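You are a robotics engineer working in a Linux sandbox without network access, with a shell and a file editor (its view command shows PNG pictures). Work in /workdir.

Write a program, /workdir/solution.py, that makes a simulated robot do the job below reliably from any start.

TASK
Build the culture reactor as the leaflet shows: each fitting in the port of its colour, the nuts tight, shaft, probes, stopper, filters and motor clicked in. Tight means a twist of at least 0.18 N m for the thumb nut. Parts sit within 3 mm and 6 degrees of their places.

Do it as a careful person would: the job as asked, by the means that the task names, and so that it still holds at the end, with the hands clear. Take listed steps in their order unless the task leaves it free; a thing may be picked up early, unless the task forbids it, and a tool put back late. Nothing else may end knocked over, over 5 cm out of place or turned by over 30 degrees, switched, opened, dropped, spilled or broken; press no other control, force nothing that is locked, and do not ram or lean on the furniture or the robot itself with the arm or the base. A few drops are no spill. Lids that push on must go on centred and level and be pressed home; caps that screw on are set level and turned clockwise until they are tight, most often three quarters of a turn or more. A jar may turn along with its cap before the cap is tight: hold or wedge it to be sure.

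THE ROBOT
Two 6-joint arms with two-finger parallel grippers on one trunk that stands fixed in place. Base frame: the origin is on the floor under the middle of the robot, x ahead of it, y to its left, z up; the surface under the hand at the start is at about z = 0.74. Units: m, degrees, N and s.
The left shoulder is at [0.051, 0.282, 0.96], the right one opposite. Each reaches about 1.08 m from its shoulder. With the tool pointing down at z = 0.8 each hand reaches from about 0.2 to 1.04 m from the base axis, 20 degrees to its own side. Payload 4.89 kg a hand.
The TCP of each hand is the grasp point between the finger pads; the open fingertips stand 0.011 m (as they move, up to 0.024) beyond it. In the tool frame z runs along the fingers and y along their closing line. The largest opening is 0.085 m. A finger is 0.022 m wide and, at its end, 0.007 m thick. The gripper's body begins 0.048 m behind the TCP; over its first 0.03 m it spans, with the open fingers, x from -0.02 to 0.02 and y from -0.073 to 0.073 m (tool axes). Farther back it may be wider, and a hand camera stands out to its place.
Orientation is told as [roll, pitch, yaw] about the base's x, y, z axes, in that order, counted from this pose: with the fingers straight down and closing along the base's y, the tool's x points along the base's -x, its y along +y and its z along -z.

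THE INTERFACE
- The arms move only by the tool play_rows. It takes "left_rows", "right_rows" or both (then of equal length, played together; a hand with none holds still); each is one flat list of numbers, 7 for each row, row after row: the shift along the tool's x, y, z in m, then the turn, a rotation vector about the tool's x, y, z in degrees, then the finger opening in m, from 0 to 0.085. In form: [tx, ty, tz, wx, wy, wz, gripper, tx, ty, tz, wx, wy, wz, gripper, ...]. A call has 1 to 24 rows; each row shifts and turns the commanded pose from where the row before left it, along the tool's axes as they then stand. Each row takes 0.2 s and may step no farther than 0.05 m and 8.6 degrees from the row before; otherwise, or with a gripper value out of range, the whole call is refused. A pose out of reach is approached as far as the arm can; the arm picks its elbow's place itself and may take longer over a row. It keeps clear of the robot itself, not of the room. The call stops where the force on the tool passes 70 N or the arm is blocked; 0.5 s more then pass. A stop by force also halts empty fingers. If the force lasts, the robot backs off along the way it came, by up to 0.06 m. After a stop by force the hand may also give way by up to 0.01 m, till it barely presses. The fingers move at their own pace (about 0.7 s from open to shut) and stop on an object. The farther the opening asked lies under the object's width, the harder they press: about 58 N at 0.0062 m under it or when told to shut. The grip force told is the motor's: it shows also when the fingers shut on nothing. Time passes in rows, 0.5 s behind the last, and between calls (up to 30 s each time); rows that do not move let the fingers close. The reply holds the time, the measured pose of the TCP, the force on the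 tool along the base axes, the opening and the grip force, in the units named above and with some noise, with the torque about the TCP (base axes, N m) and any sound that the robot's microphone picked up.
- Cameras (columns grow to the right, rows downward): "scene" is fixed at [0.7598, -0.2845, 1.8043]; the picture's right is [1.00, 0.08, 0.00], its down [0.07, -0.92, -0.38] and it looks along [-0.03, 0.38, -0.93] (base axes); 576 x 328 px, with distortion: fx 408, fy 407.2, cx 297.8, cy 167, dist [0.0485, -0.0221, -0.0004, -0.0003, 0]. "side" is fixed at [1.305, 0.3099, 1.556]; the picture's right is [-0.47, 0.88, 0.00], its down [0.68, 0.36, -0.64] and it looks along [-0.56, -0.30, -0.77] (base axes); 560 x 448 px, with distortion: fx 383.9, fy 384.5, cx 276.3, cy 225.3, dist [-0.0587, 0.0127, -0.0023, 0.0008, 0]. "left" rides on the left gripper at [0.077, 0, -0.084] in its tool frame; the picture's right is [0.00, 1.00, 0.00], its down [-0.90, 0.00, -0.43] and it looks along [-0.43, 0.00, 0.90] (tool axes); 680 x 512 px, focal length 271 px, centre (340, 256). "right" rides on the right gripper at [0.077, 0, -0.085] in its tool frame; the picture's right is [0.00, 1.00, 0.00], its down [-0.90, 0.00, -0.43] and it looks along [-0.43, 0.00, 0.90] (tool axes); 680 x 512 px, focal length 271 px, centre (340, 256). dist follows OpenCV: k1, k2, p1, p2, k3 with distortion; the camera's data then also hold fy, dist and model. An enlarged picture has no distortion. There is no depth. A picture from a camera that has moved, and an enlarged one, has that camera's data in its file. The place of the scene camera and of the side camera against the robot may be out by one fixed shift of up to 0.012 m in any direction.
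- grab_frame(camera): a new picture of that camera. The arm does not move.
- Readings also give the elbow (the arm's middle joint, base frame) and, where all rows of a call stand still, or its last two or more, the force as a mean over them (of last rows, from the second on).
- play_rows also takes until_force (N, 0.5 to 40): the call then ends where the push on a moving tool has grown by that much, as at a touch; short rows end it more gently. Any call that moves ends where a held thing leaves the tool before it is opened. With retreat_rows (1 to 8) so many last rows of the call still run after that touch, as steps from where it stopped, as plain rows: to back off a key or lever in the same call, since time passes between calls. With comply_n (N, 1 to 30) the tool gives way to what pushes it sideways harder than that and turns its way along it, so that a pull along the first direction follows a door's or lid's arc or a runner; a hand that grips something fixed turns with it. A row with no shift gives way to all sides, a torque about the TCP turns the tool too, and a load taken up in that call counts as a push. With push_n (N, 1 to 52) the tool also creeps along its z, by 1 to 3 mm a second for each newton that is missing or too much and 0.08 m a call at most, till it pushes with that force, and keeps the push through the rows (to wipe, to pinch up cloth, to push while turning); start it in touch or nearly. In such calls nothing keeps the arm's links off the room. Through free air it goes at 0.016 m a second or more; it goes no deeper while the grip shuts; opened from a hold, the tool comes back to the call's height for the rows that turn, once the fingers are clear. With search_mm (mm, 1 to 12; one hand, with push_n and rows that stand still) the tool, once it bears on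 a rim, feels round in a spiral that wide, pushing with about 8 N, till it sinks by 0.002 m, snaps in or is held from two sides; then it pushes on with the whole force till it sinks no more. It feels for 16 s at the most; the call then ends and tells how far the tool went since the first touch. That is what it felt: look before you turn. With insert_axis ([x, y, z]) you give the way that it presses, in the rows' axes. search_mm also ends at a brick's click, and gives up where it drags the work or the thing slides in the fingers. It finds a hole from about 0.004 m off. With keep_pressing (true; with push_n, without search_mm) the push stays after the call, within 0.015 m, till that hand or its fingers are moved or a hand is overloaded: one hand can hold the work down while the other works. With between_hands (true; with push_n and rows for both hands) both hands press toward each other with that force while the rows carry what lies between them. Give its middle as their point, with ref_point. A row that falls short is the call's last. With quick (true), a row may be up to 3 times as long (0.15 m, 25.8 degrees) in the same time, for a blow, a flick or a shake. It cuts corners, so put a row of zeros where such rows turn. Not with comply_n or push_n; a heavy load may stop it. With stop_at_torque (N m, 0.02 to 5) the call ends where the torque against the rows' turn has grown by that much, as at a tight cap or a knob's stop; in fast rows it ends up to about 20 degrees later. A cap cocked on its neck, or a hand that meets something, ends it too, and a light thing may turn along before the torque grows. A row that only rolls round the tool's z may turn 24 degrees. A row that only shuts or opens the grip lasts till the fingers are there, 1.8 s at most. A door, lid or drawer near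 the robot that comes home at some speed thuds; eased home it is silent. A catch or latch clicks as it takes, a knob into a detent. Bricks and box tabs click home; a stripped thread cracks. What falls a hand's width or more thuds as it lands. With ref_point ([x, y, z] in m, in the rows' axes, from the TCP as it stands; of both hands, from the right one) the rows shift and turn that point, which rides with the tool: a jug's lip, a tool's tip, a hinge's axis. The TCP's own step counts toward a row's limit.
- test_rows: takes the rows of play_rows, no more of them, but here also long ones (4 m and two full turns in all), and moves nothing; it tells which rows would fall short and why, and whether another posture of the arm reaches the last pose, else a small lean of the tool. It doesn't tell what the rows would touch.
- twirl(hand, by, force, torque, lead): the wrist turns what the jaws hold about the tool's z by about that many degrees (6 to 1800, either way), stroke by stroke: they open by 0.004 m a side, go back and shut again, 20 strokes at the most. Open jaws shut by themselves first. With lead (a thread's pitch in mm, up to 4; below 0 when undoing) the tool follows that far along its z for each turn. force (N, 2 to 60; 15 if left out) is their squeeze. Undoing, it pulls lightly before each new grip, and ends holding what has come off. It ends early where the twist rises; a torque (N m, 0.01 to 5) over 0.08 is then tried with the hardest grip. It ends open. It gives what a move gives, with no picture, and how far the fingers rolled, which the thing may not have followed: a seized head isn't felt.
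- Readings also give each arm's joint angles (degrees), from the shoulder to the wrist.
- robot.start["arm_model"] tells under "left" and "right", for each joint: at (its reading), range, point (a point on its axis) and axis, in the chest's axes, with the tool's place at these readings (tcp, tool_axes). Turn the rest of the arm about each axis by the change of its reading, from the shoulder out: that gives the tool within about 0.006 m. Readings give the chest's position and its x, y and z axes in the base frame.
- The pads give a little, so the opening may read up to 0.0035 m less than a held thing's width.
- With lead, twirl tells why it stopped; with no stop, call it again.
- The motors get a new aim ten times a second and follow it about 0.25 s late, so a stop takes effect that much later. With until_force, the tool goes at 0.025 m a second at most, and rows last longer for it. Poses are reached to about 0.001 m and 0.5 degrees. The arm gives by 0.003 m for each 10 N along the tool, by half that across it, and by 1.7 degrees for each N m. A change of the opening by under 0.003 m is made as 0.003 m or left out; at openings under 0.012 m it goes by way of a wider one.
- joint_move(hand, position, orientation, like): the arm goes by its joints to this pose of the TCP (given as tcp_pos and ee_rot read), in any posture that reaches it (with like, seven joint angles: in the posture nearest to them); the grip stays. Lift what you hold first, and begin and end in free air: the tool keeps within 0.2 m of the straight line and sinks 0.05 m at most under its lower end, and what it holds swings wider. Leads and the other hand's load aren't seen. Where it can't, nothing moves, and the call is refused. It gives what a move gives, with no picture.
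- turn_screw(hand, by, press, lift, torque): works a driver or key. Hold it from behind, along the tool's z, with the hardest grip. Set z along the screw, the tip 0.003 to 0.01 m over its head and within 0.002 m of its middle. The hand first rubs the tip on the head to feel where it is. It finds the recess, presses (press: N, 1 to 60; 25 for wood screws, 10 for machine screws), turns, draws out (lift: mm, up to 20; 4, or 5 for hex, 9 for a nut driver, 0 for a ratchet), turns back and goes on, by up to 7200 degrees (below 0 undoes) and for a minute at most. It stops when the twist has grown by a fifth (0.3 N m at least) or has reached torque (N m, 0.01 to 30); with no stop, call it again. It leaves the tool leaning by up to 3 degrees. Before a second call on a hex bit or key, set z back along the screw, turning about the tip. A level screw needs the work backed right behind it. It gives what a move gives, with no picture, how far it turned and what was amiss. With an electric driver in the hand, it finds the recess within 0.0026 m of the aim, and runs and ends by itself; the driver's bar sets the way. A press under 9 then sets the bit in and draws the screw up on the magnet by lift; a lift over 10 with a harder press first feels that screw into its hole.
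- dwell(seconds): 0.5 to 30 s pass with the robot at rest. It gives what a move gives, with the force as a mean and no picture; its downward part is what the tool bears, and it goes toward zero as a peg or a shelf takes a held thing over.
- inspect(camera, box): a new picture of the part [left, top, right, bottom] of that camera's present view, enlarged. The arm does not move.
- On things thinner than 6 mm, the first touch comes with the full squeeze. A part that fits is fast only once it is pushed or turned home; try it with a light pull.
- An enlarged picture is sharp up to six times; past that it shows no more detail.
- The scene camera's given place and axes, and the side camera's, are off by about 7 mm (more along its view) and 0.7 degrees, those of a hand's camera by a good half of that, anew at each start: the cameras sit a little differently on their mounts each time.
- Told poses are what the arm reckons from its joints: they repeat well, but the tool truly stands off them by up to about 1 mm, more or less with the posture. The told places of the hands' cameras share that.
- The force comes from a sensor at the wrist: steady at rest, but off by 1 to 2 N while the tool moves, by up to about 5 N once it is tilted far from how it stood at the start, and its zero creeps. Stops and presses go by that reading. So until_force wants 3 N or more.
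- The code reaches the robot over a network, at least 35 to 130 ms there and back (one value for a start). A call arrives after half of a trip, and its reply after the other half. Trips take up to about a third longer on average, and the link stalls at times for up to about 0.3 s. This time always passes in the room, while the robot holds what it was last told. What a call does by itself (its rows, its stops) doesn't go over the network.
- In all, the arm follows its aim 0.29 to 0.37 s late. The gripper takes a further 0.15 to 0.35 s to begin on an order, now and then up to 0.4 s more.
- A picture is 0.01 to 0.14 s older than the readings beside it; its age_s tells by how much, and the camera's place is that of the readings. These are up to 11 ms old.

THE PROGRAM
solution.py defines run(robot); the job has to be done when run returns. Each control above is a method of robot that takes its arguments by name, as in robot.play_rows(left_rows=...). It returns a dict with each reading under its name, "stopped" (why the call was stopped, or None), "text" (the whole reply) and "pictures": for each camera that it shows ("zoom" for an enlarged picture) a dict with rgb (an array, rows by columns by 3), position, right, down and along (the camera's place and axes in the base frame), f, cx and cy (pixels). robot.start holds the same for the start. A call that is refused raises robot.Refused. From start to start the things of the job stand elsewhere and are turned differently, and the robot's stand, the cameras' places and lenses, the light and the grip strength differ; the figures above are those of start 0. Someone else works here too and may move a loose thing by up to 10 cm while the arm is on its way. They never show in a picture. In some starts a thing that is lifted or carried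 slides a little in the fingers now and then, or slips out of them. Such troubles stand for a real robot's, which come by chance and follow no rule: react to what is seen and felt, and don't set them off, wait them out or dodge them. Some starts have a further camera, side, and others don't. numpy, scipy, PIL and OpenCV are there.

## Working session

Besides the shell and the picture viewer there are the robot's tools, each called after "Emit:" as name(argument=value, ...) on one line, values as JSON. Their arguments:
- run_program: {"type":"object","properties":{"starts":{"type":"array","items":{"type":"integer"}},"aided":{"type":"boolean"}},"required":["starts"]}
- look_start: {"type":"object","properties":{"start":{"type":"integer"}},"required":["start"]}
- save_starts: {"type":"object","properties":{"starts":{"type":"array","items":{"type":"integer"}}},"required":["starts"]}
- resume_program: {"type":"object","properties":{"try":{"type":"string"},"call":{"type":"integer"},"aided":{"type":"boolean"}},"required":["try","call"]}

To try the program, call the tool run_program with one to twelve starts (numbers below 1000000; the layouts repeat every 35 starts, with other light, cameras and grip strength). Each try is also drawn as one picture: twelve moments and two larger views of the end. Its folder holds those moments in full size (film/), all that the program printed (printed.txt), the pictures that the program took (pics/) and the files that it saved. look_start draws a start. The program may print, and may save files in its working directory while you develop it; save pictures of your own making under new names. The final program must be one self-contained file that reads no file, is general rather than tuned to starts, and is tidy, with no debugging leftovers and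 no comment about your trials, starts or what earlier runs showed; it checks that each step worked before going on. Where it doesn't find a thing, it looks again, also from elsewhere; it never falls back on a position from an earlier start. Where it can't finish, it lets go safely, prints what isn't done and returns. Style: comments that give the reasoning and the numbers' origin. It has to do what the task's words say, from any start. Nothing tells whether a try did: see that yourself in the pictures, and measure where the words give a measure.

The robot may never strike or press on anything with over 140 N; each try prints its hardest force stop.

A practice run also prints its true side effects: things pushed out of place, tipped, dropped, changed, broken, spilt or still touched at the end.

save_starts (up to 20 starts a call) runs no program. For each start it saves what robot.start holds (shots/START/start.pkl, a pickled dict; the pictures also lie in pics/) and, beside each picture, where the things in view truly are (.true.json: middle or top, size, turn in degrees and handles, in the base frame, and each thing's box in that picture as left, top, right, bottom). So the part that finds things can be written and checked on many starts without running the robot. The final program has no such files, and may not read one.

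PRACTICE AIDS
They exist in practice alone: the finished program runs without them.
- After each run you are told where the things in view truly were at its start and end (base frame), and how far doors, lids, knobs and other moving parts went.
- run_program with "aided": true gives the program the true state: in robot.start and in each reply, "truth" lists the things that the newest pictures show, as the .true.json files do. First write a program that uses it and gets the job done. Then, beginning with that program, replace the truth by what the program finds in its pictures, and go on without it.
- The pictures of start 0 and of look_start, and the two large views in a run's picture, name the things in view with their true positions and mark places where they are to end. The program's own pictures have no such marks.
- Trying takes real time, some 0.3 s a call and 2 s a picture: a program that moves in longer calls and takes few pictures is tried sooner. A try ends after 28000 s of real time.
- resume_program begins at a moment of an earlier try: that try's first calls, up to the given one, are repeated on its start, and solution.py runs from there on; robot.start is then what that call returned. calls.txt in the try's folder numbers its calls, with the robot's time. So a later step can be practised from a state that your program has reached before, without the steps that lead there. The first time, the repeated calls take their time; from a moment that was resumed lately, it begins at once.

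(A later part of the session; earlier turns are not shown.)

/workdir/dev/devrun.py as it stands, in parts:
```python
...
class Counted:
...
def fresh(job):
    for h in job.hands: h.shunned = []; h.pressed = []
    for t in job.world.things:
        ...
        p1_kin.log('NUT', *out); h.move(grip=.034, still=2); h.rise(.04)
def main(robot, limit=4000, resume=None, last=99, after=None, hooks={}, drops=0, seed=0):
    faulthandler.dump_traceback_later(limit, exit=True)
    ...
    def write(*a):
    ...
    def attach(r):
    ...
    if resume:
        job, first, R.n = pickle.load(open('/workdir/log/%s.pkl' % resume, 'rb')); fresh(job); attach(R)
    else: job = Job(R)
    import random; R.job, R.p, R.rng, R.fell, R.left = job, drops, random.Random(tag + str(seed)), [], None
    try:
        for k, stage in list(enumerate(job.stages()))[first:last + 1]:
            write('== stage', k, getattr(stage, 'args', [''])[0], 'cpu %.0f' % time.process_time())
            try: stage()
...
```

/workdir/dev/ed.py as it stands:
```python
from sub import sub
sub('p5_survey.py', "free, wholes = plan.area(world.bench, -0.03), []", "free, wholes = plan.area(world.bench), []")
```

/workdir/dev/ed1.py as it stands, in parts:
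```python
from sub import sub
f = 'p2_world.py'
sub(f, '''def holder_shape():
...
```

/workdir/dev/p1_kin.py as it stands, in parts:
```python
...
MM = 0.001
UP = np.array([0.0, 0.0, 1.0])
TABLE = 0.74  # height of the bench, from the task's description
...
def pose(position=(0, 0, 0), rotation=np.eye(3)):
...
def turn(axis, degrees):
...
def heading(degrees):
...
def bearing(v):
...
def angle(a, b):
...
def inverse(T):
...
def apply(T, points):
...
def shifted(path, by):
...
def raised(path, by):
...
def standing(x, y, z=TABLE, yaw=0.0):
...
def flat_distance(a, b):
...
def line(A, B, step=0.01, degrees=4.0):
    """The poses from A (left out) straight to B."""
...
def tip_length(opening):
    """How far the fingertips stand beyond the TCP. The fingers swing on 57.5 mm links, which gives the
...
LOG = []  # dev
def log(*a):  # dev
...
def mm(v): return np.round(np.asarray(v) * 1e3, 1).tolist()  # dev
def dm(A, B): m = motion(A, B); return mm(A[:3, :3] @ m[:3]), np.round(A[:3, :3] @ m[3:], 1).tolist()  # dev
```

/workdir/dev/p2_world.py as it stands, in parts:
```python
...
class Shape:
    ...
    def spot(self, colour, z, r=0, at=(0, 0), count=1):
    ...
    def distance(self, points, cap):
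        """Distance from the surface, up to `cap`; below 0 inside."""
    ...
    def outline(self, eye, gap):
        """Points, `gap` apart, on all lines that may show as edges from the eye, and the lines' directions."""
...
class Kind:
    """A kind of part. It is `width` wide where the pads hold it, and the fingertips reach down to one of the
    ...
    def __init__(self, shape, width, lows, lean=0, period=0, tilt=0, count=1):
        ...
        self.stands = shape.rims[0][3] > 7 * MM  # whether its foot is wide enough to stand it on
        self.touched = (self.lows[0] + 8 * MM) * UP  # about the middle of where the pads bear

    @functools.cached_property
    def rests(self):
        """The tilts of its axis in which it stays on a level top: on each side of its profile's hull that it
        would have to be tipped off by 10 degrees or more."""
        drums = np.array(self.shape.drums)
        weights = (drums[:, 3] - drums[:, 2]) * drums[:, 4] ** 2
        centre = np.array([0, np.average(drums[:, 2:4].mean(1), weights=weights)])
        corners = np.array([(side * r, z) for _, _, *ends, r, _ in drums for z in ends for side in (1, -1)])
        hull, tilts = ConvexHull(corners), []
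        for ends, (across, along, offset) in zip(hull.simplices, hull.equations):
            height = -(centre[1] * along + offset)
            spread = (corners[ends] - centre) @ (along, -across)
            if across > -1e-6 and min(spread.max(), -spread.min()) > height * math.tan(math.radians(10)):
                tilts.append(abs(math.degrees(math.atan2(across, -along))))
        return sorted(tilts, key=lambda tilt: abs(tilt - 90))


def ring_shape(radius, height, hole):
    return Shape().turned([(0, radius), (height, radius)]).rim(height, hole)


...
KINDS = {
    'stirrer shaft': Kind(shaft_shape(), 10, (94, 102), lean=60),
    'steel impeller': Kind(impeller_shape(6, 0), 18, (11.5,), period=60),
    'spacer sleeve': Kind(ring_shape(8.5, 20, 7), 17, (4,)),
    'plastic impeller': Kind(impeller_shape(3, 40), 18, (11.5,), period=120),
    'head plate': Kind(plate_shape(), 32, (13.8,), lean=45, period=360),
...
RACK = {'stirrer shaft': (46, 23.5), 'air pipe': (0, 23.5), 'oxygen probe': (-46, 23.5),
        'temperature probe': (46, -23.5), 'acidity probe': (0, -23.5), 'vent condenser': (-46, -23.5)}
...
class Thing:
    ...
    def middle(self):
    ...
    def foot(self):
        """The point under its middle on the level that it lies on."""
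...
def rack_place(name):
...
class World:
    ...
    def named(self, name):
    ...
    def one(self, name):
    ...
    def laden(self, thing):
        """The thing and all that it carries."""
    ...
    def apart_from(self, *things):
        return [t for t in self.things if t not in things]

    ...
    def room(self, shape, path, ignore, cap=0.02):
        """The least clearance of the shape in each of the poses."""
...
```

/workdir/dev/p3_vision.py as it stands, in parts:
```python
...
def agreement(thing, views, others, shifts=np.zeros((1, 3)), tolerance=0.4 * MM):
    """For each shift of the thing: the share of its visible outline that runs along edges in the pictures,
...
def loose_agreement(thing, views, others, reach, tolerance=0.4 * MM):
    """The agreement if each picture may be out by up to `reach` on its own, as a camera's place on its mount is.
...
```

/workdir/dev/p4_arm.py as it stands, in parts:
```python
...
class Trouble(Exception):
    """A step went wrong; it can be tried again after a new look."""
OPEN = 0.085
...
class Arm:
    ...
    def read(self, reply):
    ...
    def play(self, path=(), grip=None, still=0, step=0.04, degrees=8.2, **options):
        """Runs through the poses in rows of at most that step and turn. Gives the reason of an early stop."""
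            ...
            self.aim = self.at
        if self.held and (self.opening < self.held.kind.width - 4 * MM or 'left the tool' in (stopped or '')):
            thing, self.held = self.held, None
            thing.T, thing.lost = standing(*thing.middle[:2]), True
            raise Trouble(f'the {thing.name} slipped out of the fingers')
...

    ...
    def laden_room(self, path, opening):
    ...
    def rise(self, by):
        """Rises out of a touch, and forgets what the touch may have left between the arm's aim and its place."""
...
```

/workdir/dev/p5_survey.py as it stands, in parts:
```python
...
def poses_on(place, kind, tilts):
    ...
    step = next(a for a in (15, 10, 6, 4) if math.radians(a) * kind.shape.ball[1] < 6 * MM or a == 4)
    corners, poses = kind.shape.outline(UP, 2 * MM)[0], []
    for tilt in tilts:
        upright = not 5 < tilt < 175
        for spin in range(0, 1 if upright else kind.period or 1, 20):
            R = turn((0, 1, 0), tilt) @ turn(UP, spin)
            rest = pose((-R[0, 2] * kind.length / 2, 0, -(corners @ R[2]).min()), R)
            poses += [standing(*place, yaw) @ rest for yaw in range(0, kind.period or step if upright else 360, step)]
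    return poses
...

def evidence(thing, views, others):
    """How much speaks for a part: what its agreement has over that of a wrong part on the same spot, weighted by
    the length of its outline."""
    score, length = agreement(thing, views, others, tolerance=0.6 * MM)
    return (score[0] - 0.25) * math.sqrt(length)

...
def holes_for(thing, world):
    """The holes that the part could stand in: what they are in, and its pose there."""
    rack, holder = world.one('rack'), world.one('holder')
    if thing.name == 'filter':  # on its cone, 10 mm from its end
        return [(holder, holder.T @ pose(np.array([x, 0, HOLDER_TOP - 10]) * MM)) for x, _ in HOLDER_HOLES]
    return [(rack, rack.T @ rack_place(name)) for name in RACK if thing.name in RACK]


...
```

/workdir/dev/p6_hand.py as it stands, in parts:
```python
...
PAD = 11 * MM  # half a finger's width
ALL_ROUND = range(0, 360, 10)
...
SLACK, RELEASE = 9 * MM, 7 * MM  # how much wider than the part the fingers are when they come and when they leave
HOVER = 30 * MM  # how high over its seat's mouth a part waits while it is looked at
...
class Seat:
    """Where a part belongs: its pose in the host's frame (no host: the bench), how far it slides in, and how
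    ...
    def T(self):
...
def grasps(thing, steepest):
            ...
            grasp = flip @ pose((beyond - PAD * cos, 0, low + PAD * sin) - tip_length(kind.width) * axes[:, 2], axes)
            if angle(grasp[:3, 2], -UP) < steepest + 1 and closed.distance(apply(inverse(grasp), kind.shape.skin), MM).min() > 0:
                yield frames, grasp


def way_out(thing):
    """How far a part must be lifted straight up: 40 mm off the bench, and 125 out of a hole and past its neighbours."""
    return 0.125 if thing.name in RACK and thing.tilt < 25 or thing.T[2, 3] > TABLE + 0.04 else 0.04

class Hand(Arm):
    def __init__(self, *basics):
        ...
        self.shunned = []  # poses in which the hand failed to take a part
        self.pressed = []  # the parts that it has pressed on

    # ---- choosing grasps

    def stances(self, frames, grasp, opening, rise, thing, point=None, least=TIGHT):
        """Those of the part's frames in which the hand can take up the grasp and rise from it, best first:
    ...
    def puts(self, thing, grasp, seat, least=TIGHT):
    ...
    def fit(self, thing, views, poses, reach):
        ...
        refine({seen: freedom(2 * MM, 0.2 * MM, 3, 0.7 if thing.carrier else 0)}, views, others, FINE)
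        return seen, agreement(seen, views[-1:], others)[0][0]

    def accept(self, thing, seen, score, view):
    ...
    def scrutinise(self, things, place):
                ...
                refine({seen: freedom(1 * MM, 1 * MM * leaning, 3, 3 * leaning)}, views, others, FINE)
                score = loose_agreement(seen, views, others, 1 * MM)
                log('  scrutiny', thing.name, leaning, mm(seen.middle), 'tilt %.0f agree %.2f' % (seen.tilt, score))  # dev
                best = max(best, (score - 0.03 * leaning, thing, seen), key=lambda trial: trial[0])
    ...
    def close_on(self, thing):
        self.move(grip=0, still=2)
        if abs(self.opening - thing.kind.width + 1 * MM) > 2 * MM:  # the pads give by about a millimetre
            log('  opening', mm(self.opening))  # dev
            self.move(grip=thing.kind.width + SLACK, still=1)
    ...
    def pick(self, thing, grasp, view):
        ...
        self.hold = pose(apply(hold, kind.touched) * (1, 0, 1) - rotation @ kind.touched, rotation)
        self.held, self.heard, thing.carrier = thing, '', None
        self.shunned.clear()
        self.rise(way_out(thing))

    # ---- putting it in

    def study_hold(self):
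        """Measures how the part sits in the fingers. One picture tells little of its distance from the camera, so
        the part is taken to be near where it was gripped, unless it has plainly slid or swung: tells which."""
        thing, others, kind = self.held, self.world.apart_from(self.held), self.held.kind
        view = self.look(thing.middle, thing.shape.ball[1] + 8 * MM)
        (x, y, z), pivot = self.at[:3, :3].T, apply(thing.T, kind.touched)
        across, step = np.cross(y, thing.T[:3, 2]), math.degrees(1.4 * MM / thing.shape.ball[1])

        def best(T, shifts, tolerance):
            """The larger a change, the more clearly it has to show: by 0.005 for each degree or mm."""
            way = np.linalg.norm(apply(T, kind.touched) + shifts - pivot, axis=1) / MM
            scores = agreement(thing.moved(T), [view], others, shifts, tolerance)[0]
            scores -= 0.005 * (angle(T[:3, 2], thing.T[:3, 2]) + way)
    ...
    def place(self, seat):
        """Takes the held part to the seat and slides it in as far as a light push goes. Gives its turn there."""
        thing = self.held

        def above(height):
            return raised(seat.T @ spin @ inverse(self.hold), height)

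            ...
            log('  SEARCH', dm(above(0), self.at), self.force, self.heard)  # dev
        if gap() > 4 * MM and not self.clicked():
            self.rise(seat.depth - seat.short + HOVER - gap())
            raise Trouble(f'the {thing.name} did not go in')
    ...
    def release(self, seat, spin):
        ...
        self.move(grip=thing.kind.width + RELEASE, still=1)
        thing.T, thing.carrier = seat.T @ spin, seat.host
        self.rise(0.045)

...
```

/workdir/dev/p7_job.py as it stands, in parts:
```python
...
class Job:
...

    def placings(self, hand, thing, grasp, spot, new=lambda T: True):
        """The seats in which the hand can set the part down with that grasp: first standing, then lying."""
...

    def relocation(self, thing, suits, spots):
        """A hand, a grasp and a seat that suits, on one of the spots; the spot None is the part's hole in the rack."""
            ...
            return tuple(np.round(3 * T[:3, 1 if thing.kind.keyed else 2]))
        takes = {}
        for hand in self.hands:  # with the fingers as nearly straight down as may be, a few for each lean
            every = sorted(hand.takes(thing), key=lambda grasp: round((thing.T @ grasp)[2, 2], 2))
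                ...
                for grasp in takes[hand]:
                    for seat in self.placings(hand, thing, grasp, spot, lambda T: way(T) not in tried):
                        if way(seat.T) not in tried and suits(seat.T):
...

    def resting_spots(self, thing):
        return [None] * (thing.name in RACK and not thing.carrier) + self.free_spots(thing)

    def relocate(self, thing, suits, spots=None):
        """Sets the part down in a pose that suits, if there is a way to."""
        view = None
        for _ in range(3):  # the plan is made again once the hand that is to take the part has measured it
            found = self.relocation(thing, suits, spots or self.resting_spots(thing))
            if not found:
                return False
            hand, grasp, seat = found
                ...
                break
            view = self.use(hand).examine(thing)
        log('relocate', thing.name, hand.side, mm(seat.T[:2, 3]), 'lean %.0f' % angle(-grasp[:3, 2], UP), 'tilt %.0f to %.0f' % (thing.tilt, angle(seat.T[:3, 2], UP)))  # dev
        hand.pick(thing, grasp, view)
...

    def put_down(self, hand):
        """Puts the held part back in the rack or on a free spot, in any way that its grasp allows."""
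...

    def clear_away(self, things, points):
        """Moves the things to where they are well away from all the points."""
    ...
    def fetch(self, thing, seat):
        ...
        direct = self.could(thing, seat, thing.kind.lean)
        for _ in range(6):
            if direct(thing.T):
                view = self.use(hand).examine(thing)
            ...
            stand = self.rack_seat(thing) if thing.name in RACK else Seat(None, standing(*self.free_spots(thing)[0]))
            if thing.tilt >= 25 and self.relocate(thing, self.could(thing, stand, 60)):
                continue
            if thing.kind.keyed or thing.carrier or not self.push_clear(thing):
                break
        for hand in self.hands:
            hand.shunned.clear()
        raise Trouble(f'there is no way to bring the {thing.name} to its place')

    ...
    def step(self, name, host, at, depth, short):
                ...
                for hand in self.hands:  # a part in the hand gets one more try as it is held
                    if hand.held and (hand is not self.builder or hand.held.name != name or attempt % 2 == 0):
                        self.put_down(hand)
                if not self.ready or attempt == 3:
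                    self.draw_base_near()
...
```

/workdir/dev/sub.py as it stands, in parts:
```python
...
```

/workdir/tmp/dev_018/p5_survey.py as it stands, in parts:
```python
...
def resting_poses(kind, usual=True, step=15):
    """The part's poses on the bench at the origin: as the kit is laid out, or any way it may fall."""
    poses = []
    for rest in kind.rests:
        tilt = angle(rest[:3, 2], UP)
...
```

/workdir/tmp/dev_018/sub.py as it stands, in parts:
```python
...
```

View /workdir/tmp/a.png

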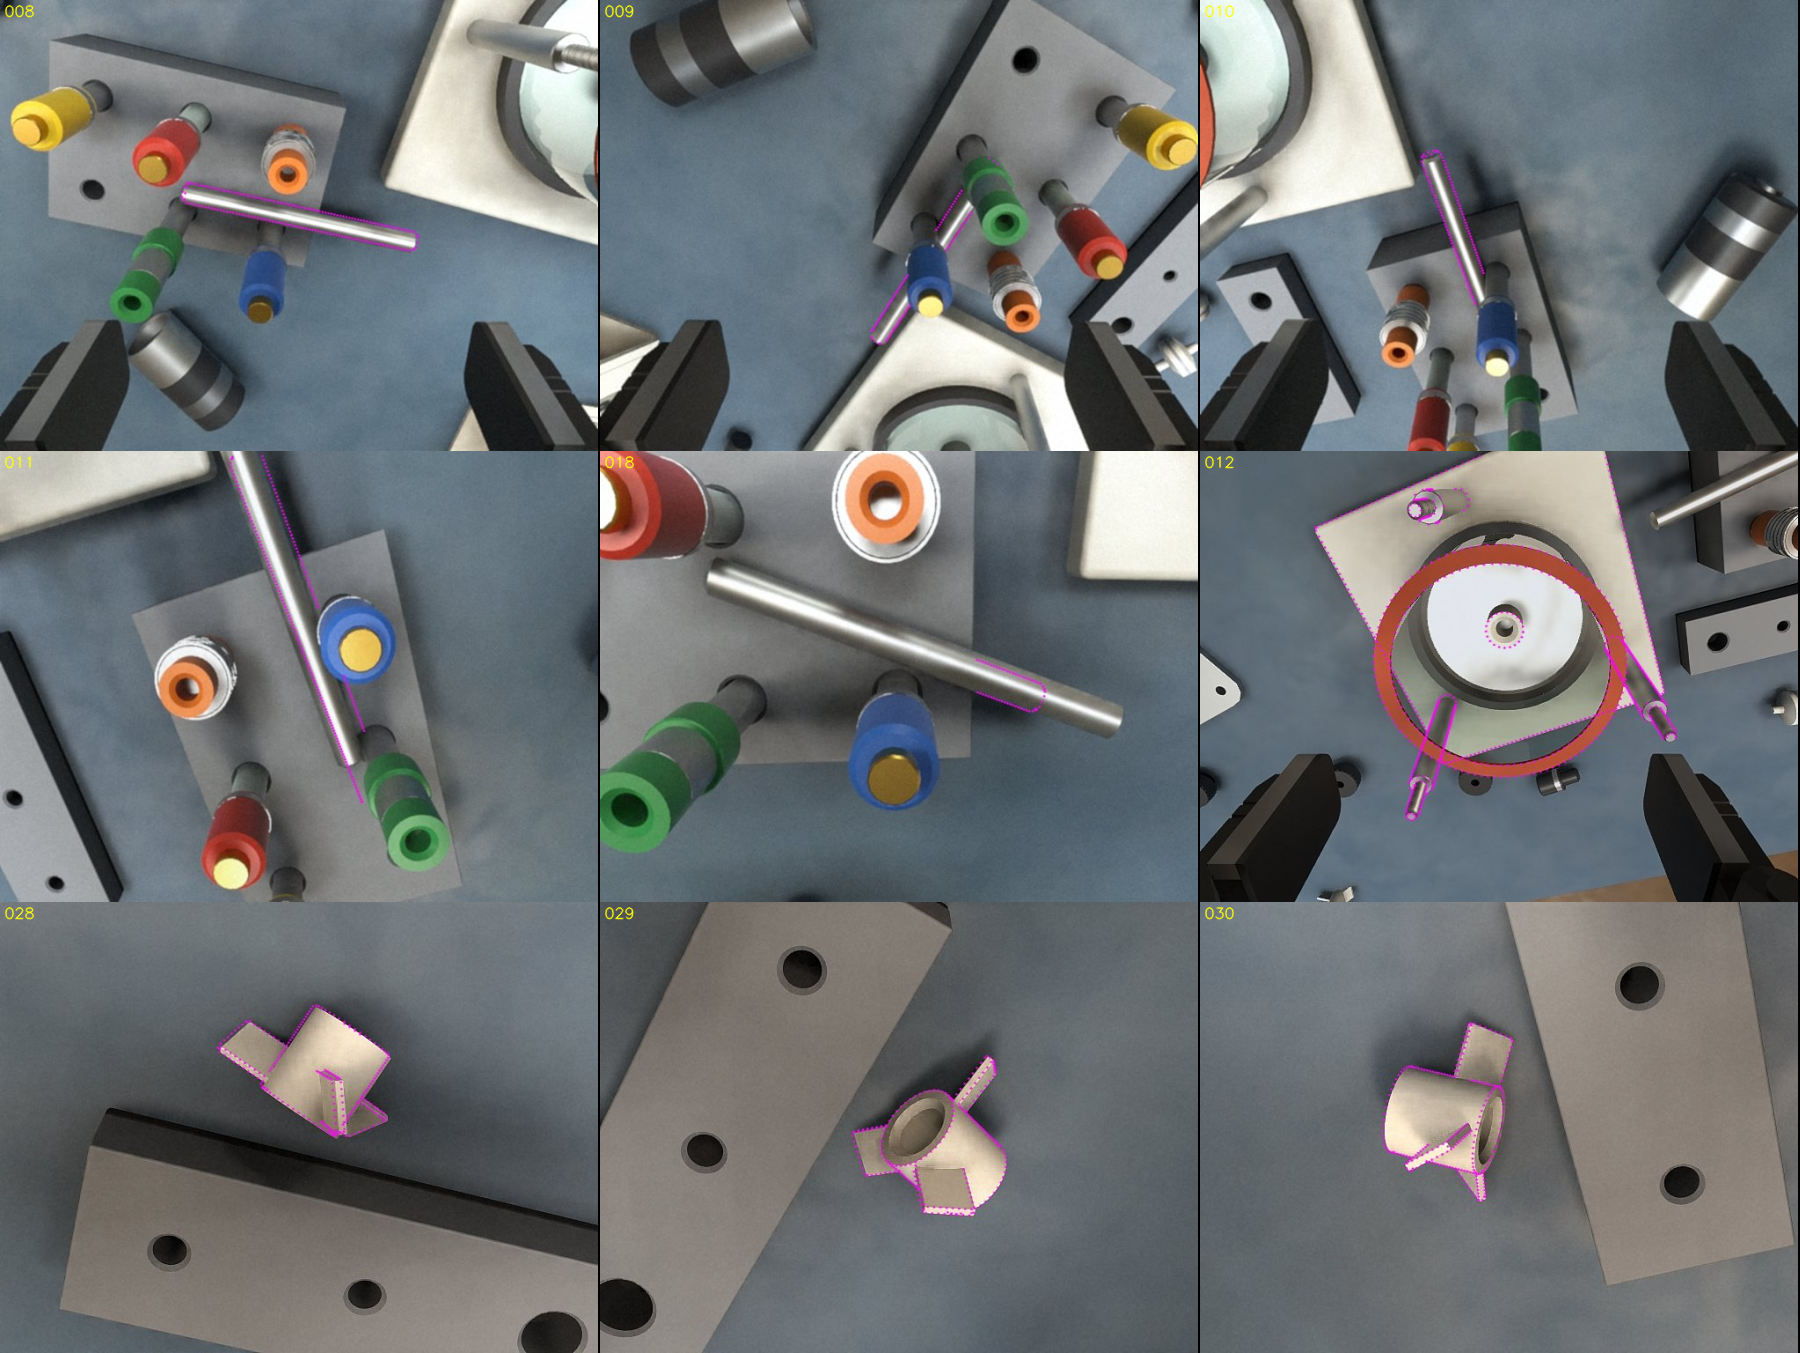

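```bash
cd /workdir/dev; sed -n 1,95p p1_kin.py; cat t26.py t27.py | head -60; ./py -c "
from p2_world import *
for n,k in KINDS.items(): print(n, np.round(k.rests), k.stands, round(k.length/MM))
print([round(tip_length(w*MM)/MM,1) for w in (0,10,18,26,40,50,85)])"
```

```text
import contextlib
import functools
import itertools
import math

import cv2
import numpy as np
from scipy.spatial import ConvexHull, KDTree
from scipy.spatial.transform import Rotation

MM = 0.001
UP = np.array([0.0, 0.0, 1.0])
TABLE = 0.74  # height of the bench, from the task's description


# ---------------------------------------------------------------- poses
# A pose is a 4 x 4 matrix; a stack of them is a path.

def pose(position=(0, 0, 0), rotation=np.eye(3)):
    T = np.eye(4)
    T[:3, :3], T[:3, 3] = rotation, position
    return T


def turn(axis, degrees):
    return Rotation.from_rotvec(np.radians(degrees) * unit(axis)).as_matrix()


def unit(v):
    v = np.asarray(v, float)
    return v / np.maximum(np.linalg.norm(v, axis=-1, keepdims=True), 1e-12)


def heading(degrees):
    return np.array([math.cos(math.radians(degrees)), math.sin(math.radians(degrees)), 0.0])


def bearing(v):
    return math.degrees(math.atan2(v[1], v[0]))


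def angle(a, b):
    return math.degrees(math.acos(np.clip(unit(a) @ unit(b), -1, 1)))


def wrap(degrees):
    return (degrees + 180) % 360 - 180


def inverse(T):
    return pose(-T[:3, :3].T @ T[:3, 3], T[:3, :3].T)


def apply(T, points):
    return np.asarray(points) @ T[:3, :3].T + T[:3, 3]


def shifted(path, by):
    return path + np.outer([*by, 0], [0, 0, 0, 1])


def raised(path, by):
    return shifted(path, (0, 0, by))


def spins(T, angles):
    """The pose turned about its own z by each of the angles."""
    return np.array([T @ pose(rotation=turn(UP, a)) for a in angles])


def standing(x, y, z=TABLE, yaw=0.0):
    return pose((x, y, z), turn(UP, yaw))


def flat_distance(a, b):
    return math.hypot(a[0] - b[0], a[1] - b[1])


def motion(A, B):
    """The shift and the turn (a rotation vector in degrees) from A to B, in A's axes."""
    T = inverse(A) @ B
    return np.r_[T[:3, 3], Rotation.from_matrix(T[:3, :3]).as_rotvec(degrees=True)]


def line(A, B, step=0.01, degrees=4.0):
    """The poses from A (left out) straight to B."""
    w = Rotation.from_matrix(A[:3, :3].T @ B[:3, :3]).as_rotvec()
    d = B[:3, 3] - A[:3, 3]
    n = max(1, math.ceil(np.linalg.norm(d) / step - 1e-6), math.ceil(np.degrees(np.linalg.norm(w)) / degrees - 1e-6))
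    k = np.arange(1, n + 1)[:, None] / n
    path = np.tile(np.eye(4), (n, 1, 1))
    path[:, :3, :3] = A[:3, :3] @ Rotation.from_rotvec(k * w).as_matrix()
    path[:, :3, 3] = A[:3, 3] + k * d
    return path

from map import *
import p7_job
s = int(sys.argv[1]); job = stock(s); n = int(sys.argv[2]); p7_job.STEPS[:] = p7_job.STEPS[:n]
dry(job); draw(job); r = job.robot; job.robot = None
for h in job.hands: h.robot = None
pickle.dump((job, r.T), open('/workdir/tmp/job.pkl', 'wb'))
for t in job.on_bench(): print(t.name, mm(t.middle), [round(flat_distance(t.middle, h.linkage.foot), 2) for h in job.hands], [len(list(h.takes(t))) for h in job.hands])
from map import *
def loadjob():
    job, T = pickle.load(open('/workdir/tmp/job.pkl', 'rb')); r = Fake(0); r.T = T; job.robot = r
    for h in job.hands: h.robot = r
    import p7_job; st = p7_job.STEPS[:]; p7_job.STEPS[:] = []; ts = Job.take_stock; Job.take_stock = lambda s: None; dry(job); p7_job.STEPS[:] = st
    p1_kin.LOG[:] = [lambda *a: a[0].strip() in ('off', 'risen') or print(*a)]
    return job
if __name__ == '__main__':
    job = loadjob(); f = [t for t in job.on_bench() if t.name == 'filter'][0]; w = job.world
    print(w.room(f.shape, raised(f.T[None], 3 * MM), [f]), f.T.round(3))
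    t0 = time.process_time(); print(job.push_clear(f), time.process_time() - t0, mm(f.middle), [len(list(h.takes(f))) for h in job.hands])
stirrer shaft [90.] False 121
steel impeller [ 90.   0. 180.] True 19
spacer sleeve [ 90.   0. 180.] True 20
plastic impeller [ 90.   0. 180.] True 19
head plate [  0. 180.] True 24
thumb nut [ 90.  52. 180.   0.] True 18
drive coupling [ 90.   0. 180.] True 18
blanking stopper [ 90. 180.   0.] False 34
temperature probe [87.] False 100
oxygen probe [87.] False 110
acidity probe [87.] False 110
vent condenser [ 85. 180.] False 86
air pipe [88.] False 121
filter [ 90.  48. 135.] False 31
motor [ 90.   0. 180.] True 83
[24.2, 24.5, 24.4, 24.0, 22.7, 21.2, 11.2]
```

```bash
cd /workdir/dev; cp -r /workdir/dev /workdir/tmp/dev_bak_2030; cat > e.py <<'EOF'
from sub import sub
sub('p2_world.py', """        self.touched = (self.lows[0] + 8 * MM) * UP  # about the middle of where the pads bear
""", """        self.touched = (self.lows[0] + 8 * MM) * UP  # about the middle of where the pads bear
        stretches = [d for d in shape.drums if abs(2 * d[4] - self.width) < 0.1 * MM and not d[:2].any()]
        self.core = np.concatenate([np.arange(*d[2:4], 1 * MM) for d in stretches])[:, None] * UP  # its axis there
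        self.narrowest = 2 * (stretches[0][5] or stretches[0][4])  # the pads may close in between blades

    @functools.cached_property
    def pinches(self):
        \"\"\"The part as so many other kinds, one for each place by which it can be lifted, those near its middle first.\"\"\"
        places = [(2 * r, low) for x, y, bottom, top, r, _ in np.array(self.shape.drums) / MM if r > 4 and top - bottom > 8
                  and not (x or y) for low in np.arange(bottom - 6, top - 5, 8 if top - bottom < 30 else 14)]
        places.sort(key=lambda place: abs(place[1] + 11 - self.length / MM / 2))
        return [Kind(self.shape, width, [low], period=self.period) for width, low in places]

    @functools.cached_property
    def corners(self):
        return self.shape.outline(UP, 2 * MM)[0]

    def rest(self, tilt, spin):
        \"\"\"Its pose at that tilt and turn about its axis, with its middle over the origin and its lowest point at 0.\"\"\"
        R = turn((0, 1, 0), tilt) @ turn(UP, spin)
        return pose((-R[0, 2] * self.length / 2, 0, -(self.corners @ R[2]).min()), R)
""")
sub('p5_survey.py', """    corners, poses = kind.shape.outline(UP, 2 * MM)[0], []
""", """    poses = []
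""")
sub('p5_survey.py', """            R = turn((0, 1, 0), tilt) @ turn(UP, spin)
            rest = pose((-R[0, 2] * kind.length / 2, 0, -(corners @ R[2]).min()), R)
""", """            rest = kind.rest(tilt, spin)
""")
sub('p5_survey.py', """def evidence(thing, views, others):
""", """def possible(thing, others):
    \"\"\"Whether the part could lie so. Only an upright one can have its axis inside another thing: in a hole.\"\"\"
    axis = apply(thing.T, np.linspace(0.1, 0.9, 9)[:, None] * thing.kind.length * UP)
    return thing.tilt < 15 or all(t.lost or t.shape.distance(apply(inverse(t.T), axis), MM).min() > -2 * MM for t in others)


def evidence(thing, views, others):
""")
sub('p5_survey.py', "    return (score[0] - 0.25) * math.sqrt(length)", "    return (score[0] * possible(thing, others) - 0.25) * math.sqrt(length)")
sub('p5_survey.py', """    \"\"\"The holes that the part could stand in: what they are in, and its pose there.\"\"\"
""", """    \"\"\"The free holes that the part could stand in: what they are in, and its pose there.\"\"\"
""")
sub('p5_survey.py', """    return [(rack, rack.T @ rack_place(name)) for name in RACK if thing.name in RACK]
""", """    taken = [t.T[:3, 3] for t in world.things if t.carrier is rack and not t.lost]
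    holes = [rack.T @ rack_place(name) for name in RACK if thing.name in RACK]
    return [(rack, T) for T in holes if all(flat_distance(T[:3, 3], place) > 0.01 for place in taken)]
""")
sub('p4_arm.py', "self.opening < self.held.kind.width - 4 * MM", "self.opening < self.held.kind.narrowest - 4 * MM")
sub('p6_hand.py', """            if angle(grasp[:3, 2], -UP) < steepest + 1 and closed.distance(apply(inverse(grasp), kind.shape.skin), MM).min() > 0:
                yield frames, grasp
""", """            x, _, z = apply(inverse(grasp), kind.core).T
            borne = ((np.abs(x) < PAD) & (z < tip_length(kind.width) - 1 * MM)).sum()  # mm of it between the pads
            clear = closed.distance(apply(inverse(grasp), kind.shape.skin), MM).min() > 0
            if borne >= 4 and clear and angle(grasp[:3, 2], -UP) < steepest + 1:
                yield frames, grasp
""")
sub('p6_hand.py', "thing.tilt < 25 or thing.T[2, 3] > TABLE + 0.04 else", "thing.tilt < 25 or thing.middle[2] > TABLE + 0.03 else")
sub('p6_hand.py', "        return seen, agreement(seen, views[-1:], others)[0][0]\n", "        return seen, agreement(seen, views[-1:], others)[0][0] * possible(seen, others)\n")
sub('p6_hand.py', "score = loose_agreement(seen, views, others, 1 * MM)\n", "score = loose_agreement(seen, views, others, 1 * MM) * possible(seen, others)\n")
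sub('p6_hand.py', """        if abs(self.opening - thing.kind.width + 1 * MM) > 2 * MM:  # the pads give by about a millimetre
""", """        if not thing.kind.narrowest - 3 * MM < self.opening < thing.kind.width + 1 * MM:  # the pads give a little
""")
sub('p6_hand.py', """        self.shunned.clear()
        self.rise(way_out(thing))
""", """        self.shunned.clear()
        self.lift(way_out(thing))

    def lift(self, height):
        \"\"\"Lifts the held part straight up or, from under something, after the shortest sidestep that frees it.\"\"\"
        start, ways = raised(self.aim, 3 * MM), []
        for length, way in [(0, 0), *itertools.product((5, 10, 20, 40, 70), range(0, 360, 20))] * (self.held.tilt > 15):
            aside = shifted(start, length * MM * heading(way))
            path = np.concatenate([line(start, aside), line(aside, raised(aside, height))])
            ways.append((self.laden_room(path, self.opening).min() - length * MM / 100, aside))
            if ways[-1][0] > -1 * MM:
                break
        if len(ways) > 1:
            log('  sidestep', dm(start, max(ways, key=lambda way: way[0])[1])[0], mm([ways[0][0], max(w[0] for w in ways)]))  # dev
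            self.play([start, max(ways, key=lambda way: way[0])[1]], step=0.005, until_force=10)
        self.rise(height)
""")
sub('p6_hand.py', """        if gap() > 4 * MM and not self.clicked():
""", """        if gap() > (4 if seat.host else 13) * MM and not self.clicked():
""")
sub('p6_hand.py', """        thing.T, thing.carrier = seat.T @ spin, seat.host
""", """        thing.T, thing.carrier, thing.kind = seat.T @ spin, seat.host, KINDS[thing.name]
""")

s = open('p7_job.py').read()
a = s.index("    def placings(self"); b = s.index("    def relocation(self")
s = s[:a] + '''    def placings(self, hand, thing, grasp, spot, tilts, new=lambda T: True):
        """The seats on the spot in which the hand can set the part down with that grasp, its axis at one of the tilts."""
        kind, opening = thing.kind, thing.kind.width + RELEASE
        if spot is None:
            if hand.puts(thing, grasp, self.rack_seat(thing)) is not None:
                yield self.rack_seat(thing)
            return
        for tilt in tilts:
            for spin in np.array([90, 270][:2 if tilt else 1]) - bearing(grasp[:3, 1]):  # keeps the closing line level
                rest = kind.rest(tilt, spin)
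                frames = np.array([standing(*spot, yaw=yaw) @ rest for yaw in ALL_ROUND])
                for frame in hand.stances(frames[list(map(new, frames))], grasp, opening, HOVER, thing):
                    yield Seat(None, frame)
                    if not tilt and not kind.keyed:
                        break

    def laying(self, hand, thing, grasp):
        """A seat on the bench in which the part is upright if it can stand, and else flat, or as nearly so as the
        grasp allows; it topples the rest of the way."""
        best, spots = 0 if thing.kind.stands else thing.kind.rests[0], self.free_spots(thing)[:8]
        tilts = sorted([best, *range(10, 180, 10)], key=lambda tilt: abs(tilt - best))
        tilts = [tilt for tilt in tilts if abs(tilt - angle(grasp[:3, 2], -UP)) < 63]
        return next((seat for tilt in tilts for spot in spots for seat in self.placings(hand, thing, grasp, spot, [tilt])), None)

''' + s[b:]
open('p7_job.py', 'w').write(s)
sub('p7_job.py', """        takes = {}
        for hand in self.hands:  # with""", """        takes, kind = {}, thing.kind
        tilts = [0] * bool(kind.stands) + kind.rests[:1] * (not kind.period)
        for hand in self.hands:  # with""")
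sub('p7_job.py', "grasp, spot, lambda T: way(T) not in tried)", "grasp, spot, tilts, lambda T: way(T) not in tried)")
sub('p7_job.py', """    def resting_spots(self, thing):
        return [None] * (thing.name in RACK and not thing.carrier) + self.free_spots(thing)

""", "")
sub('p7_job.py', """        view = None
        for _ in range(3):  # the plan is made again once the hand that is to take the part has measured it
            found = self.relocation(thing, suits, spots or self.resting_spots(thing))
            if not found:
""", """        spots = spots or [None] * (thing.name in RACK and not thing.carrier) + self.free_spots(thing)
        return self.transfer(thing, lambda: self.relocation(thing, suits, spots))

    def transfer(self, thing, plan):
        \"\"\"Moves the part as the plan says, if that gives a hand, a grasp and a seat.\"\"\"
        view = None
        for _ in range(3):  # the plan is made again once the hand that is to take the part has measured it
            found = plan()
            if not found:
""")
sub('p7_job.py', """            view = self.use(hand).examine(thing)
        log('relocate'""", """            view = self.use(hand).examine(thing)
        log('relocate'""")
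s = open('p7_job.py').read()
a = s.index("    def put_down(self"); b = s.index("    def clear_away(self")
s = s[:a] + '''    def rough_move(self, thing):
        """A hand, a grasp and a seat that get the part into the open and no less upright, pinched wherever it can be."""
        usual, best = KINDS[thing.name], (np.inf, None, None)
        hands = sorted(self.hands, key=lambda hand: flat_distance(thing.middle, hand.linkage.foot))
        for hand, thing.kind in itertools.product(hands, [usual, *usual.pinches]):
            # For a part that stands, the grasp most nearly along its axis; for one that lies, most nearly across it.
            takes = sorted(hand.takes(thing), key=lambda grasp: grasp[2, 2] if usual.stands else abs(grasp[2, 2]))
            for grasp in takes[:3]:
                seat = self.laying(hand, thing, grasp)
                amiss = abs(angle(seat.T[:3, 2], UP) - 90 * (not usual.stands)) if seat else np.inf
                best = min(best, (amiss, thing.kind, (hand, grasp, seat)), key=lambda option: option[0])
            if best[0] < 15:
                break
        thing.kind = best[1] or usual
        return best[2]

    def shift_roughly(self, thing):
        try:
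            if not self.transfer(thing, lambda: self.rough_move(thing)):
                return False
        finally:
            if not any(hand.held for hand in self.hands):
                thing.kind = KINDS[thing.name]
        self.nearest_hand(thing.middle).examine(thing)
        return True

    def dig_out(self, thing):
        """Takes away a part that stands close to the end of this one that is less hemmed in."""
        movable = [t for t in self.on_bench() + self.world.laden(self.world.one('rack'))[1:] if t is not thing]
        ends = apply(thing.T, np.array([[0.1], [0.9]]) * thing.kind.length * UP)
        end = min(ends, key=lambda end: sum(math.exp(-flat_distance(t.middle, end) / 0.03) for t in self.world.apart_from(thing)))
        near = sorted(movable, key=lambda t: flat_distance(t.middle, end))
        return any(self.shift_roughly(t) for t in near if flat_distance(t.middle, end) < 0.06)

    def put_down(self, hand, anyhow=False):
        """Puts the held part back in its hole in the rack or, failing that, on a free spot."""
        thing, grasp = hand.held, inverse(hand.hold)
        seats = self.placings(hand, thing, grasp, None, []) if thing.name in RACK and not anyhow else iter(())
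        seat = next(seats, None) or self.laying(hand, thing, grasp)
        if seat is None:
            raise Trouble(f'there is nowhere to put the {thing.name} down')
        log('put down', thing.name, mm(seat.T[:3, 3]))  # dev
        self.use(hand).release(seat, hand.place(seat))

''' + s[b:]
open('p7_job.py', 'w').write(s)
sub('p7_job.py', "        for _ in range(6):\n            if direct(thing.T):", "        for remedy in range(9):\n            if direct(thing.T):")
sub('p7_job.py', """            if thing.kind.keyed or thing.carrier or not self.push_clear(thing):
                break
        for hand in self.hands:
            hand.shunned.clear()
""", """            if remedy % 4 < 3 and self.shift_roughly(thing):
                continue
            on_top = thing.foot[2] > TABLE + 0.03  # from there, a push would only drop it once more
            remedies = [self.dig_out, self.push_clear] if on_top else [self.push_clear, self.dig_out]
            if thing.kind.keyed or thing.carrier or not any(free(thing) for free in remedies):
                break
        for hand in self.hands:
            hand.shunned.clear()
        thing.lost = not thing.carrier  # it may lie otherwise than thought
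""")
sub('p7_job.py', """                    if hand.held and (hand is not self.builder or hand.held.name != name or attempt % 2 == 0):
                        self.put_down(hand)
""", """                    if hand.held and (hand is not self.builder or hand.held.name != name or hand.misses > 1):
                        self.put_down(hand, anyhow=hand.misses > 2)
""")
sub('p6_hand.py', """        self.pressed = []  # the parts that it has pressed on
""", """        self.pressed = []  # the parts that it has pressed on
        self.misses = 0  # how often it has set out to put in the part that it holds
""")
sub('p6_hand.py', "        self.held, self.heard, thing.carrier = thing, '', None\n", "        self.held, self.heard, self.misses, thing.carrier = thing, '', 0, None\n")
sub('p6_hand.py', """        thing = self.held

        def above""", """        thing = self.held
        self.misses += 1

        def above""")
sub('p4_arm.py', "thing.T, thing.lost = standing(*thing.middle[:2]), True", "thing.T, thing.kind, thing.lost = standing(*thing.middle[:2]), KINDS[thing.name], True")
sub('devrun.py', "for h in job.hands: h.shunned = []; h.pressed = []", "for h in job.hands: h.shunned = []; h.pressed = []; h.misses = 0")
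sub('devrun.py', "hooks={}, drops=0, seed=0)", "hooks={}, drops=0, seed=0, lost=None)")
sub('devrun.py', """fresh(job); attach(R)
""", """fresh(job); attach(R)
        if lost:
            for h in job.hands: h.read(robot.start); h.aim, h.grip = h.at, min(h.opening, OPEN)
            for t in job.world.named(lost):
                if t not in job.fitted: t.lost, t.carrier, t.T = True, None, np.eye(4)
""".replace("\n        if lost:", "\n    if 1:\n        if lost:").replace("    if 1:\n", "    if resume and lost:\n").replace("        if lost:\n", "").replace("            for h", "        for h").replace("            for t", "        for t").replace("                if t not", "            if t not"))
sub('devrun.py', "    else: job = Job(R)", "    if not resume: job = Job(R)")
EOF
./py e.py; sed -n '/p1_kin.LOG/,/import random/p' devrun.py; cat t7.py | head -70; tail -25 /workdir/log/026_start1/log.txt | cut -c1-170
```

```text
    p1_kin.LOG[:] = [write]; first = 0
    if resume:
        job, first, R.n = pickle.load(open('/workdir/log/%s.pkl' % resume, 'rb')); fresh(job); attach(R)
    if resume and lost:
        for h in job.hands: h.read(robot.start); h.aim, h.grip = h.at, min(h.opening, OPEN)
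        for t in job.world.named(lost):
            if t not in job.fitted: t.lost, t.carrier, t.T = True, None, np.eye(4)
    if not resume: job = Job(R)
    import random; R.job, R.p, R.rng, R.fell, R.left = job, drops, random.Random(tag + str(seed)), [], None
"""offline planning check on a saved survey: which parts can go in directly, which need relocation"""
import os; os.environ['OMP_NUM_THREADS'] = os.environ['OPENBLAS_NUM_THREADS'] = '1'
from dv import *
from p7_job import *
import p1_kin, builtins, io, contextlib
from fake import Fake
cv2.setNumThreads(1)
def stock(s):
    job = Job(Fake(s)); w = job.world
    try: state, w.bench = pickle.load(open('/workdir/data/s_%d.pkl' % s, 'rb'))
    except FileNotFoundError:
        V, arms = load(s); find_big_things(V, w); find_small_parts(V, w, [])
        state = [(t.name, t.T, t.lost, t.carrier and w.things.index(t.carrier)) for t in w.things]; pickle.dump((state, w.bench), open('/workdir/data/s_%d.pkl' % s, 'wb'))
    for t, (n, T, lost, c) in zip(w.things, state): t.T, t.lost, t.carrier = T, lost, None if c is None else w.things[c]
    return job
class Blank:
    def __init__(s, arm): s.arm = arm
def dry(job):
    H = Hand
    H.picture = lambda s, box: Blank(s); H.fit = lambda s, t, *a: (t.moved(t.T), 1); H.accept = lambda s, *a: None; H.study_hold = lambda s: None; H.sight = lambda s, seat: None; H.confirm = lambda s, *a: None; H.clicked = lambda s: s.heard == 'x'
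    def mb(s, yaws):
        h, b = s.use(s.builder), s.base; top = b.T[:3, 3] + .11 * UP
        for k, y in enumerate(yaws): h.peer(b, top, .1, (.19, .28)[k % 2], bearing(top - h.linkage.foot) + y, (25, 10)[k % 2])
    Job.measure_base = mb; Job.find_lost = lambda s: None
    pick, press = H.pick, H.press
    def pk(s, t, g, v): s.robot.width = t.kind.width; return pick(s, t, g, v)
    def pr(s, t): press(s, t); s.heard = 'x'
    steer = H.steer
    def sr(s, T, **k): return steer(s, T, **k) or k.get('until_force') == 5
    if not hasattr(H, 'patched'): H.steer = sr; H.tighten = lambda s, n, f=H.tighten: (setattr(s.robot, 'width', .026), f(s, n)); H.pick = pk; H.press = pr; H.patched = 1
    with contextlib.redirect_stdout(io.StringIO()):
        for st in job.stages(): st()
        job.builder.park()
if __name__ == '__main__':
    import p7_job; p7_job.ATTEMPTS = 2
    for s in map(int, sys.argv[1:]):
        job = stock(s); out = [t.name + ' LOST' for t in job.world.things if t.lost]; t0 = time.process_time()
        p1_kin.LOG[:] = [lambda *a: out.append(' '.join(map(str, (a[1][:5], a[2][5:]) if a[0] == 'pick' else ('MOVE', a[1][:5], a[2][0], a[4][5:]) if a[0] == 'relocate' else a))) if a[0] in ('relocate', 'draw', 'TROUBLE') or a[0] == 'pick' and a[2] != 'lean 0' else None]
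        try: dry(job)
        except Trouble as e: out.append('FAIL ' + str(e))
        print(s, job.builder.side, 'cpu %.0f rows %d' % (time.process_time() - t0, job.builder.robot.n), ' | '.join(out), flush=True)
1352/2685s     off [0.2, 0.3, 0.4] [0.0, 0.0, -0.1]
1353/2687s   down 12.0 ([-0.3, 0.5, 12.1], [0.2, -0.1, -0.0]) [-0.7 -0.4 -0.7] None 
1353/2687s     off [-0.2, 0.6, 0.2] [0.2, -0.1, -0.1]
1354/2688s   down 3.0 ([-0.1, 0.2, 3.0], [0.1, -0.1, -0.0]) [-0.6 -0.3 -0.4] None 
1354/2688s     off [-0.1, 0.6, 0.2] [0.3, -0.1, -0.1]
1355/2690s     stop [524.4, -66.2, 765.7] aim [0.2, -0.5, -2.9] [-1.  -0.2 -0.4] [ 0.03 -0.13  0.05] stopped in row 2 (left hand): the force on the tool changed by as muc
1355/2690s   down -2.5 ([-0.2, -0.0, 0.2], [0.2, -0.1, -0.0]) [-1.  -0.2 -0.4] STOP 
1357/2693s     risen [-0.1, 0.1, -0.0] [0.0, 0.0, 0.0]
1360/2726s   rests 0.70 0.70 differ 0
1360/2726s fit filter [525.4, -65.0, 752.3] by [0.4, 0.0, 0.0] tilt 90.0 agree 0.70 #155
1360/2726s relocate filter left [530.3, -50.4] lean 90 tilt 90 to 90
1363/2730s fit filter [525.3, -65.0, 752.7] by [-0.1, 0.0, 0.4] tilt 90.0 agree 0.63 #156
1363/2730s     off [-0.3, 0.3, -0.1] [-0.1, 0.1, -0.1]
1364/2732s     off [-0.2, -0.5, -0.1] [-0.1, 0.2, -0.1]
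1366/2735s grip 24.5 ([0.3, 0.3, -0.1], [0.0, -0.2, -0.0]) [-0.8 -0.8 -1. ]
1367/2737s     risen [-0.1, 0.2, -0.3] [-0.0, -0.1, -0.1]
1370/2739s hold 0.56 ([0.2, -0.4, -0.1], [0.2, -0.1, 0.1]) slid 0.56 ([0.1, -0.4, -0.1], [0.1, -0.3, 0.2]) #157
1370/2739s     off [0.4, -0.1, 0.4] [0.0, -0.0, -0.1]
1371/2741s   down 12.0 ([0.1, 0.1, 12.0], [0.2, -0.1, 0.0]) [-0.7 -0.5 -1.4] None 
1371/2741s     off [0.3, 0.0, 0.2] [0.2, -0.1, -0.0]
1372/2742s   down 3.0 ([0.1, 0.1, 2.9], [0.2, -0.1, 0.0]) [-0.5 -0.6 -1.5] None 
1372/2742s     off [0.4, 0.1, 0.1] [0.3, -0.1, -0.0]
1373/2743s     stop [524.5, -65.6, 766.4] aim [-0.4, -0.0, -2.9] [-0.8 -0.8 -0.7] [ 0.07 -0.11  0.04] stopped in row 2 (left hand): the force on the tool changed by as mu
1373/2743s   down -2.5 ([0.1, -0.0, 0.2], [-0.2, 0.2, 0.0]) [-0.8 -0.8 -0.7] STOP 
1375/2747s     risen [-0.4, 0.1, -0.1] [0.0, 0.0, 0.0]
```

```bash
cd /workdir/dev; cat > e.py <<'EOF'
from sub import sub
sub('p7_job.py', """            if thing.tilt >= 25 and self.relocate(thing, self.could(thing, stand, 60)):
""", """            standable = self.could(thing, stand, 60)
            if thing.tilt >= 25 and not thing.kind.period and not standable(thing.T) and self.relocate(thing, standable):
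""")
EOF
./py e.py; cat > t32.py <<'EOF'
"""offline recovery plans: layout, then cases name:where"""
from t7 import *
import p7_job, random
def settle(s, thing, seen, score, view):
    k = KINDS[thing.name]
    if thing.carrier or thing.foot[2] > TABLE + .004 or getattr(thing, 'keep', None) is thing.T: return
    rests = [0, 108, 180] if thing.name == 'plastic impeller' else k.rests
    t = min(rests, key=lambda r: abs(r - thing.tilt) - 10 * (r == 0))
    if abs(t - thing.tilt) > 3: print('    settles %.0f -> %.0f' % (thing.tilt, t), file=sys.stderr); thing.T = standing(*thing.middle[:2], yaw=bearing(thing.T[:3, 2])) @ k.rest(t, 0)
def case(s, name, where):
    job = stock(s); st = ALL[:]; n = [x[0] for x in st].index(name); p7_job.STEPS[:] = st[:n]; p1_kin.LOG[:] = []; dry(job); p7_job.STEPS[:] = st
    Hand.accept = settle; Job.find_lost = lambda s: [setattr(t, 'lost', False) for t in s.world.things]
    w = job.world; t = job.choose(name); rack = w.one('rack'); k = t.kind; t.carrier = None
    if where[0] == 'rack': t.T = rack.T @ standing(where[1] * MM, where[2] * MM, .038, where[3]) @ k.rest(k.rests[0], 0)
    elif where[0] == 'lean': t.T = rack.T @ standing(where[1] * MM, where[2] * MM, 0, where[3]) @ k.rest(where[4], 0)
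    elif where[0] == 'base': t.T = job.base.T @ standing(where[1] * MM, where[2] * MM, where[3] * MM, where[4]) @ k.rest(where[5], 0)
    else: t.T = standing(*job.free_spots(t)[0], yaw=where[2]) @ k.rest(where[1], 0)
    t.keep = t.T; out = []; t0 = time.process_time()
    p1_kin.LOG[:] = [lambda *a: out.append('%s@%.0f' % (' '.join(map(str, a[:3] + a[4:] if a[0] == 'relocate' else a[:3])), time.process_time() - t0)) if a[0].strip() in ('relocate', 'TROUBLE', 'pick', 'shoved', 'sidestep', 'put down') else None]
    try:
        with contextlib.redirect_stdout(io.StringIO()): job.step(*st[n])
    except Trouble as e: out.append('FAIL')
    print(s, name, where, 'room %.1f' % (1e3 * w.room(t.shape, raised(t.keep[None], 2 * MM), [t])[0]), '::', ' | '.join(out), flush=True)
ALL = p7_job.STEPS[:]; p7_job.ATTEMPTS = 1
if __name__ == '__main__':
    for a in sys.argv[1:]: case(*eval(a))
EOF
(./py t32.py "13,'stirrer shaft',('rack',-52,10,0)" "13,'stirrer shaft',('rack',0,0,0)" "13,'temperature probe',('rack',30,0,20)" > ../tmp/o1.txt 2>&1 &); ./py t32.py "4,'plastic impeller',('free',108,30)" "4,'plastic impeller',('free',180,30)" "4,'steel impeller',('free',180,0)" "4,'spacer sleeve',('free',90,0)" "4,'thumb nut',('free',180,0)"; sleep 5; cat ../tmp/o1.txt
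```

```text
4 plastic impeller ('free', 108, 30) room 3.7 :: relocate plastic impeller left lean 90 tilt 108 to 30@3 | pick plastic impeller lean 0@4
4 plastic impeller ('free', 180, 30) room 4.0 :: relocate plastic impeller left lean 135 tilt 180 to 100@8 | relocate plastic impeller left lean 90 tilt 108 to 40@11 | pick plastic impeller lean 0@12
4 steel impeller ('free', 180, 0) room 4.0 :: relocate steel impeller left lean 120 tilt 180 to 80@10 | relocate steel impeller left lean 52 tilt 90 to 0@12 | pick steel impeller lean 0@12
4 spacer sleeve ('free', 90, 0) room 3.9 :: relocate spacer sleeve left lean 90 tilt 90 to 90@25 | relocate spacer sleeve left lean 60 tilt 90 to 0@28 | pick spacer sleeve lean 0@28
4 thumb nut ('free', 180, 0) room 4.0 :: relocate thumb nut left lean 12 tilt 0 to 0@4 | pick thumb nut lean 0@4
    settles 80 -> 87
    settles 80 -> 85
    settles 80 -> 87
    settles 80 -> 88
13 stirrer shaft ('rack', -52, 10, 0) room 1.9 :: relocate oxygen probe right lean 60 tilt 0 to 80@5 | shoved stirrer shaft [-21.2, -21.2, 0.0]@26 | relocate vent condenser right lean 45 tilt 0 to 80@30 | shoved stirrer shaft [-26.0, -15.0, 0.0]@48 | relocate acidity probe right lean 60 tilt 0 to 80@52 | relocate air pipe right lean 60 tilt 0 to 80@55 | shoved stirrer shaft [44.0, -164.2, 0.0]@56 | shoved stirrer shaft [15.0, -26.0, 0.0]@56 | shoved stirrer shaft [15.0, -26.0, 0.0]@56 | TROUBLE there is no way to bring the stirrer shaft to its place@57 | FAIL
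    settles 80 -> 87
    settles 80 -> 88
    settles 80 -> 87
13 stirrer shaft ('rack', 0, 0, 0) room 1.9 :: relocate temperature probe right lean 60 tilt 0 to 80@5 | relocate air pipe right lean 60 tilt 0 to 80@10 | relocate acidity probe right lean 60 tilt 0 to 80@13 | shoved stirrer shaft [-0.0, -130.0, 0.0]@18 | shoved stirrer shaft [63.6, -63.6, 0.0]@19 | shoved stirrer shaft [15.0, -26.0, 0.0]@19 | shoved stirrer shaft [30.0, 0.0, 0.0]@19 | shoved stirrer shaft [21.2, 21.2, 0.0]@20 | shoved stirrer shaft [-30.0, 0.0, 0.0]@20 | TROUBLE there is no way to bring the stirrer shaft to its place@20 | FAIL
13 temperature probe ('rack', 30, 0, 20) room -0.1 :: pick temperature probe lean 38@0 |   sidestep [5.0, -0.0, -0.0] [-2.9, 1.4]@0    settles 30 -> 0
    settles 100 -> 108
    settles 40 -> 0
    settles 80 -> 90
```

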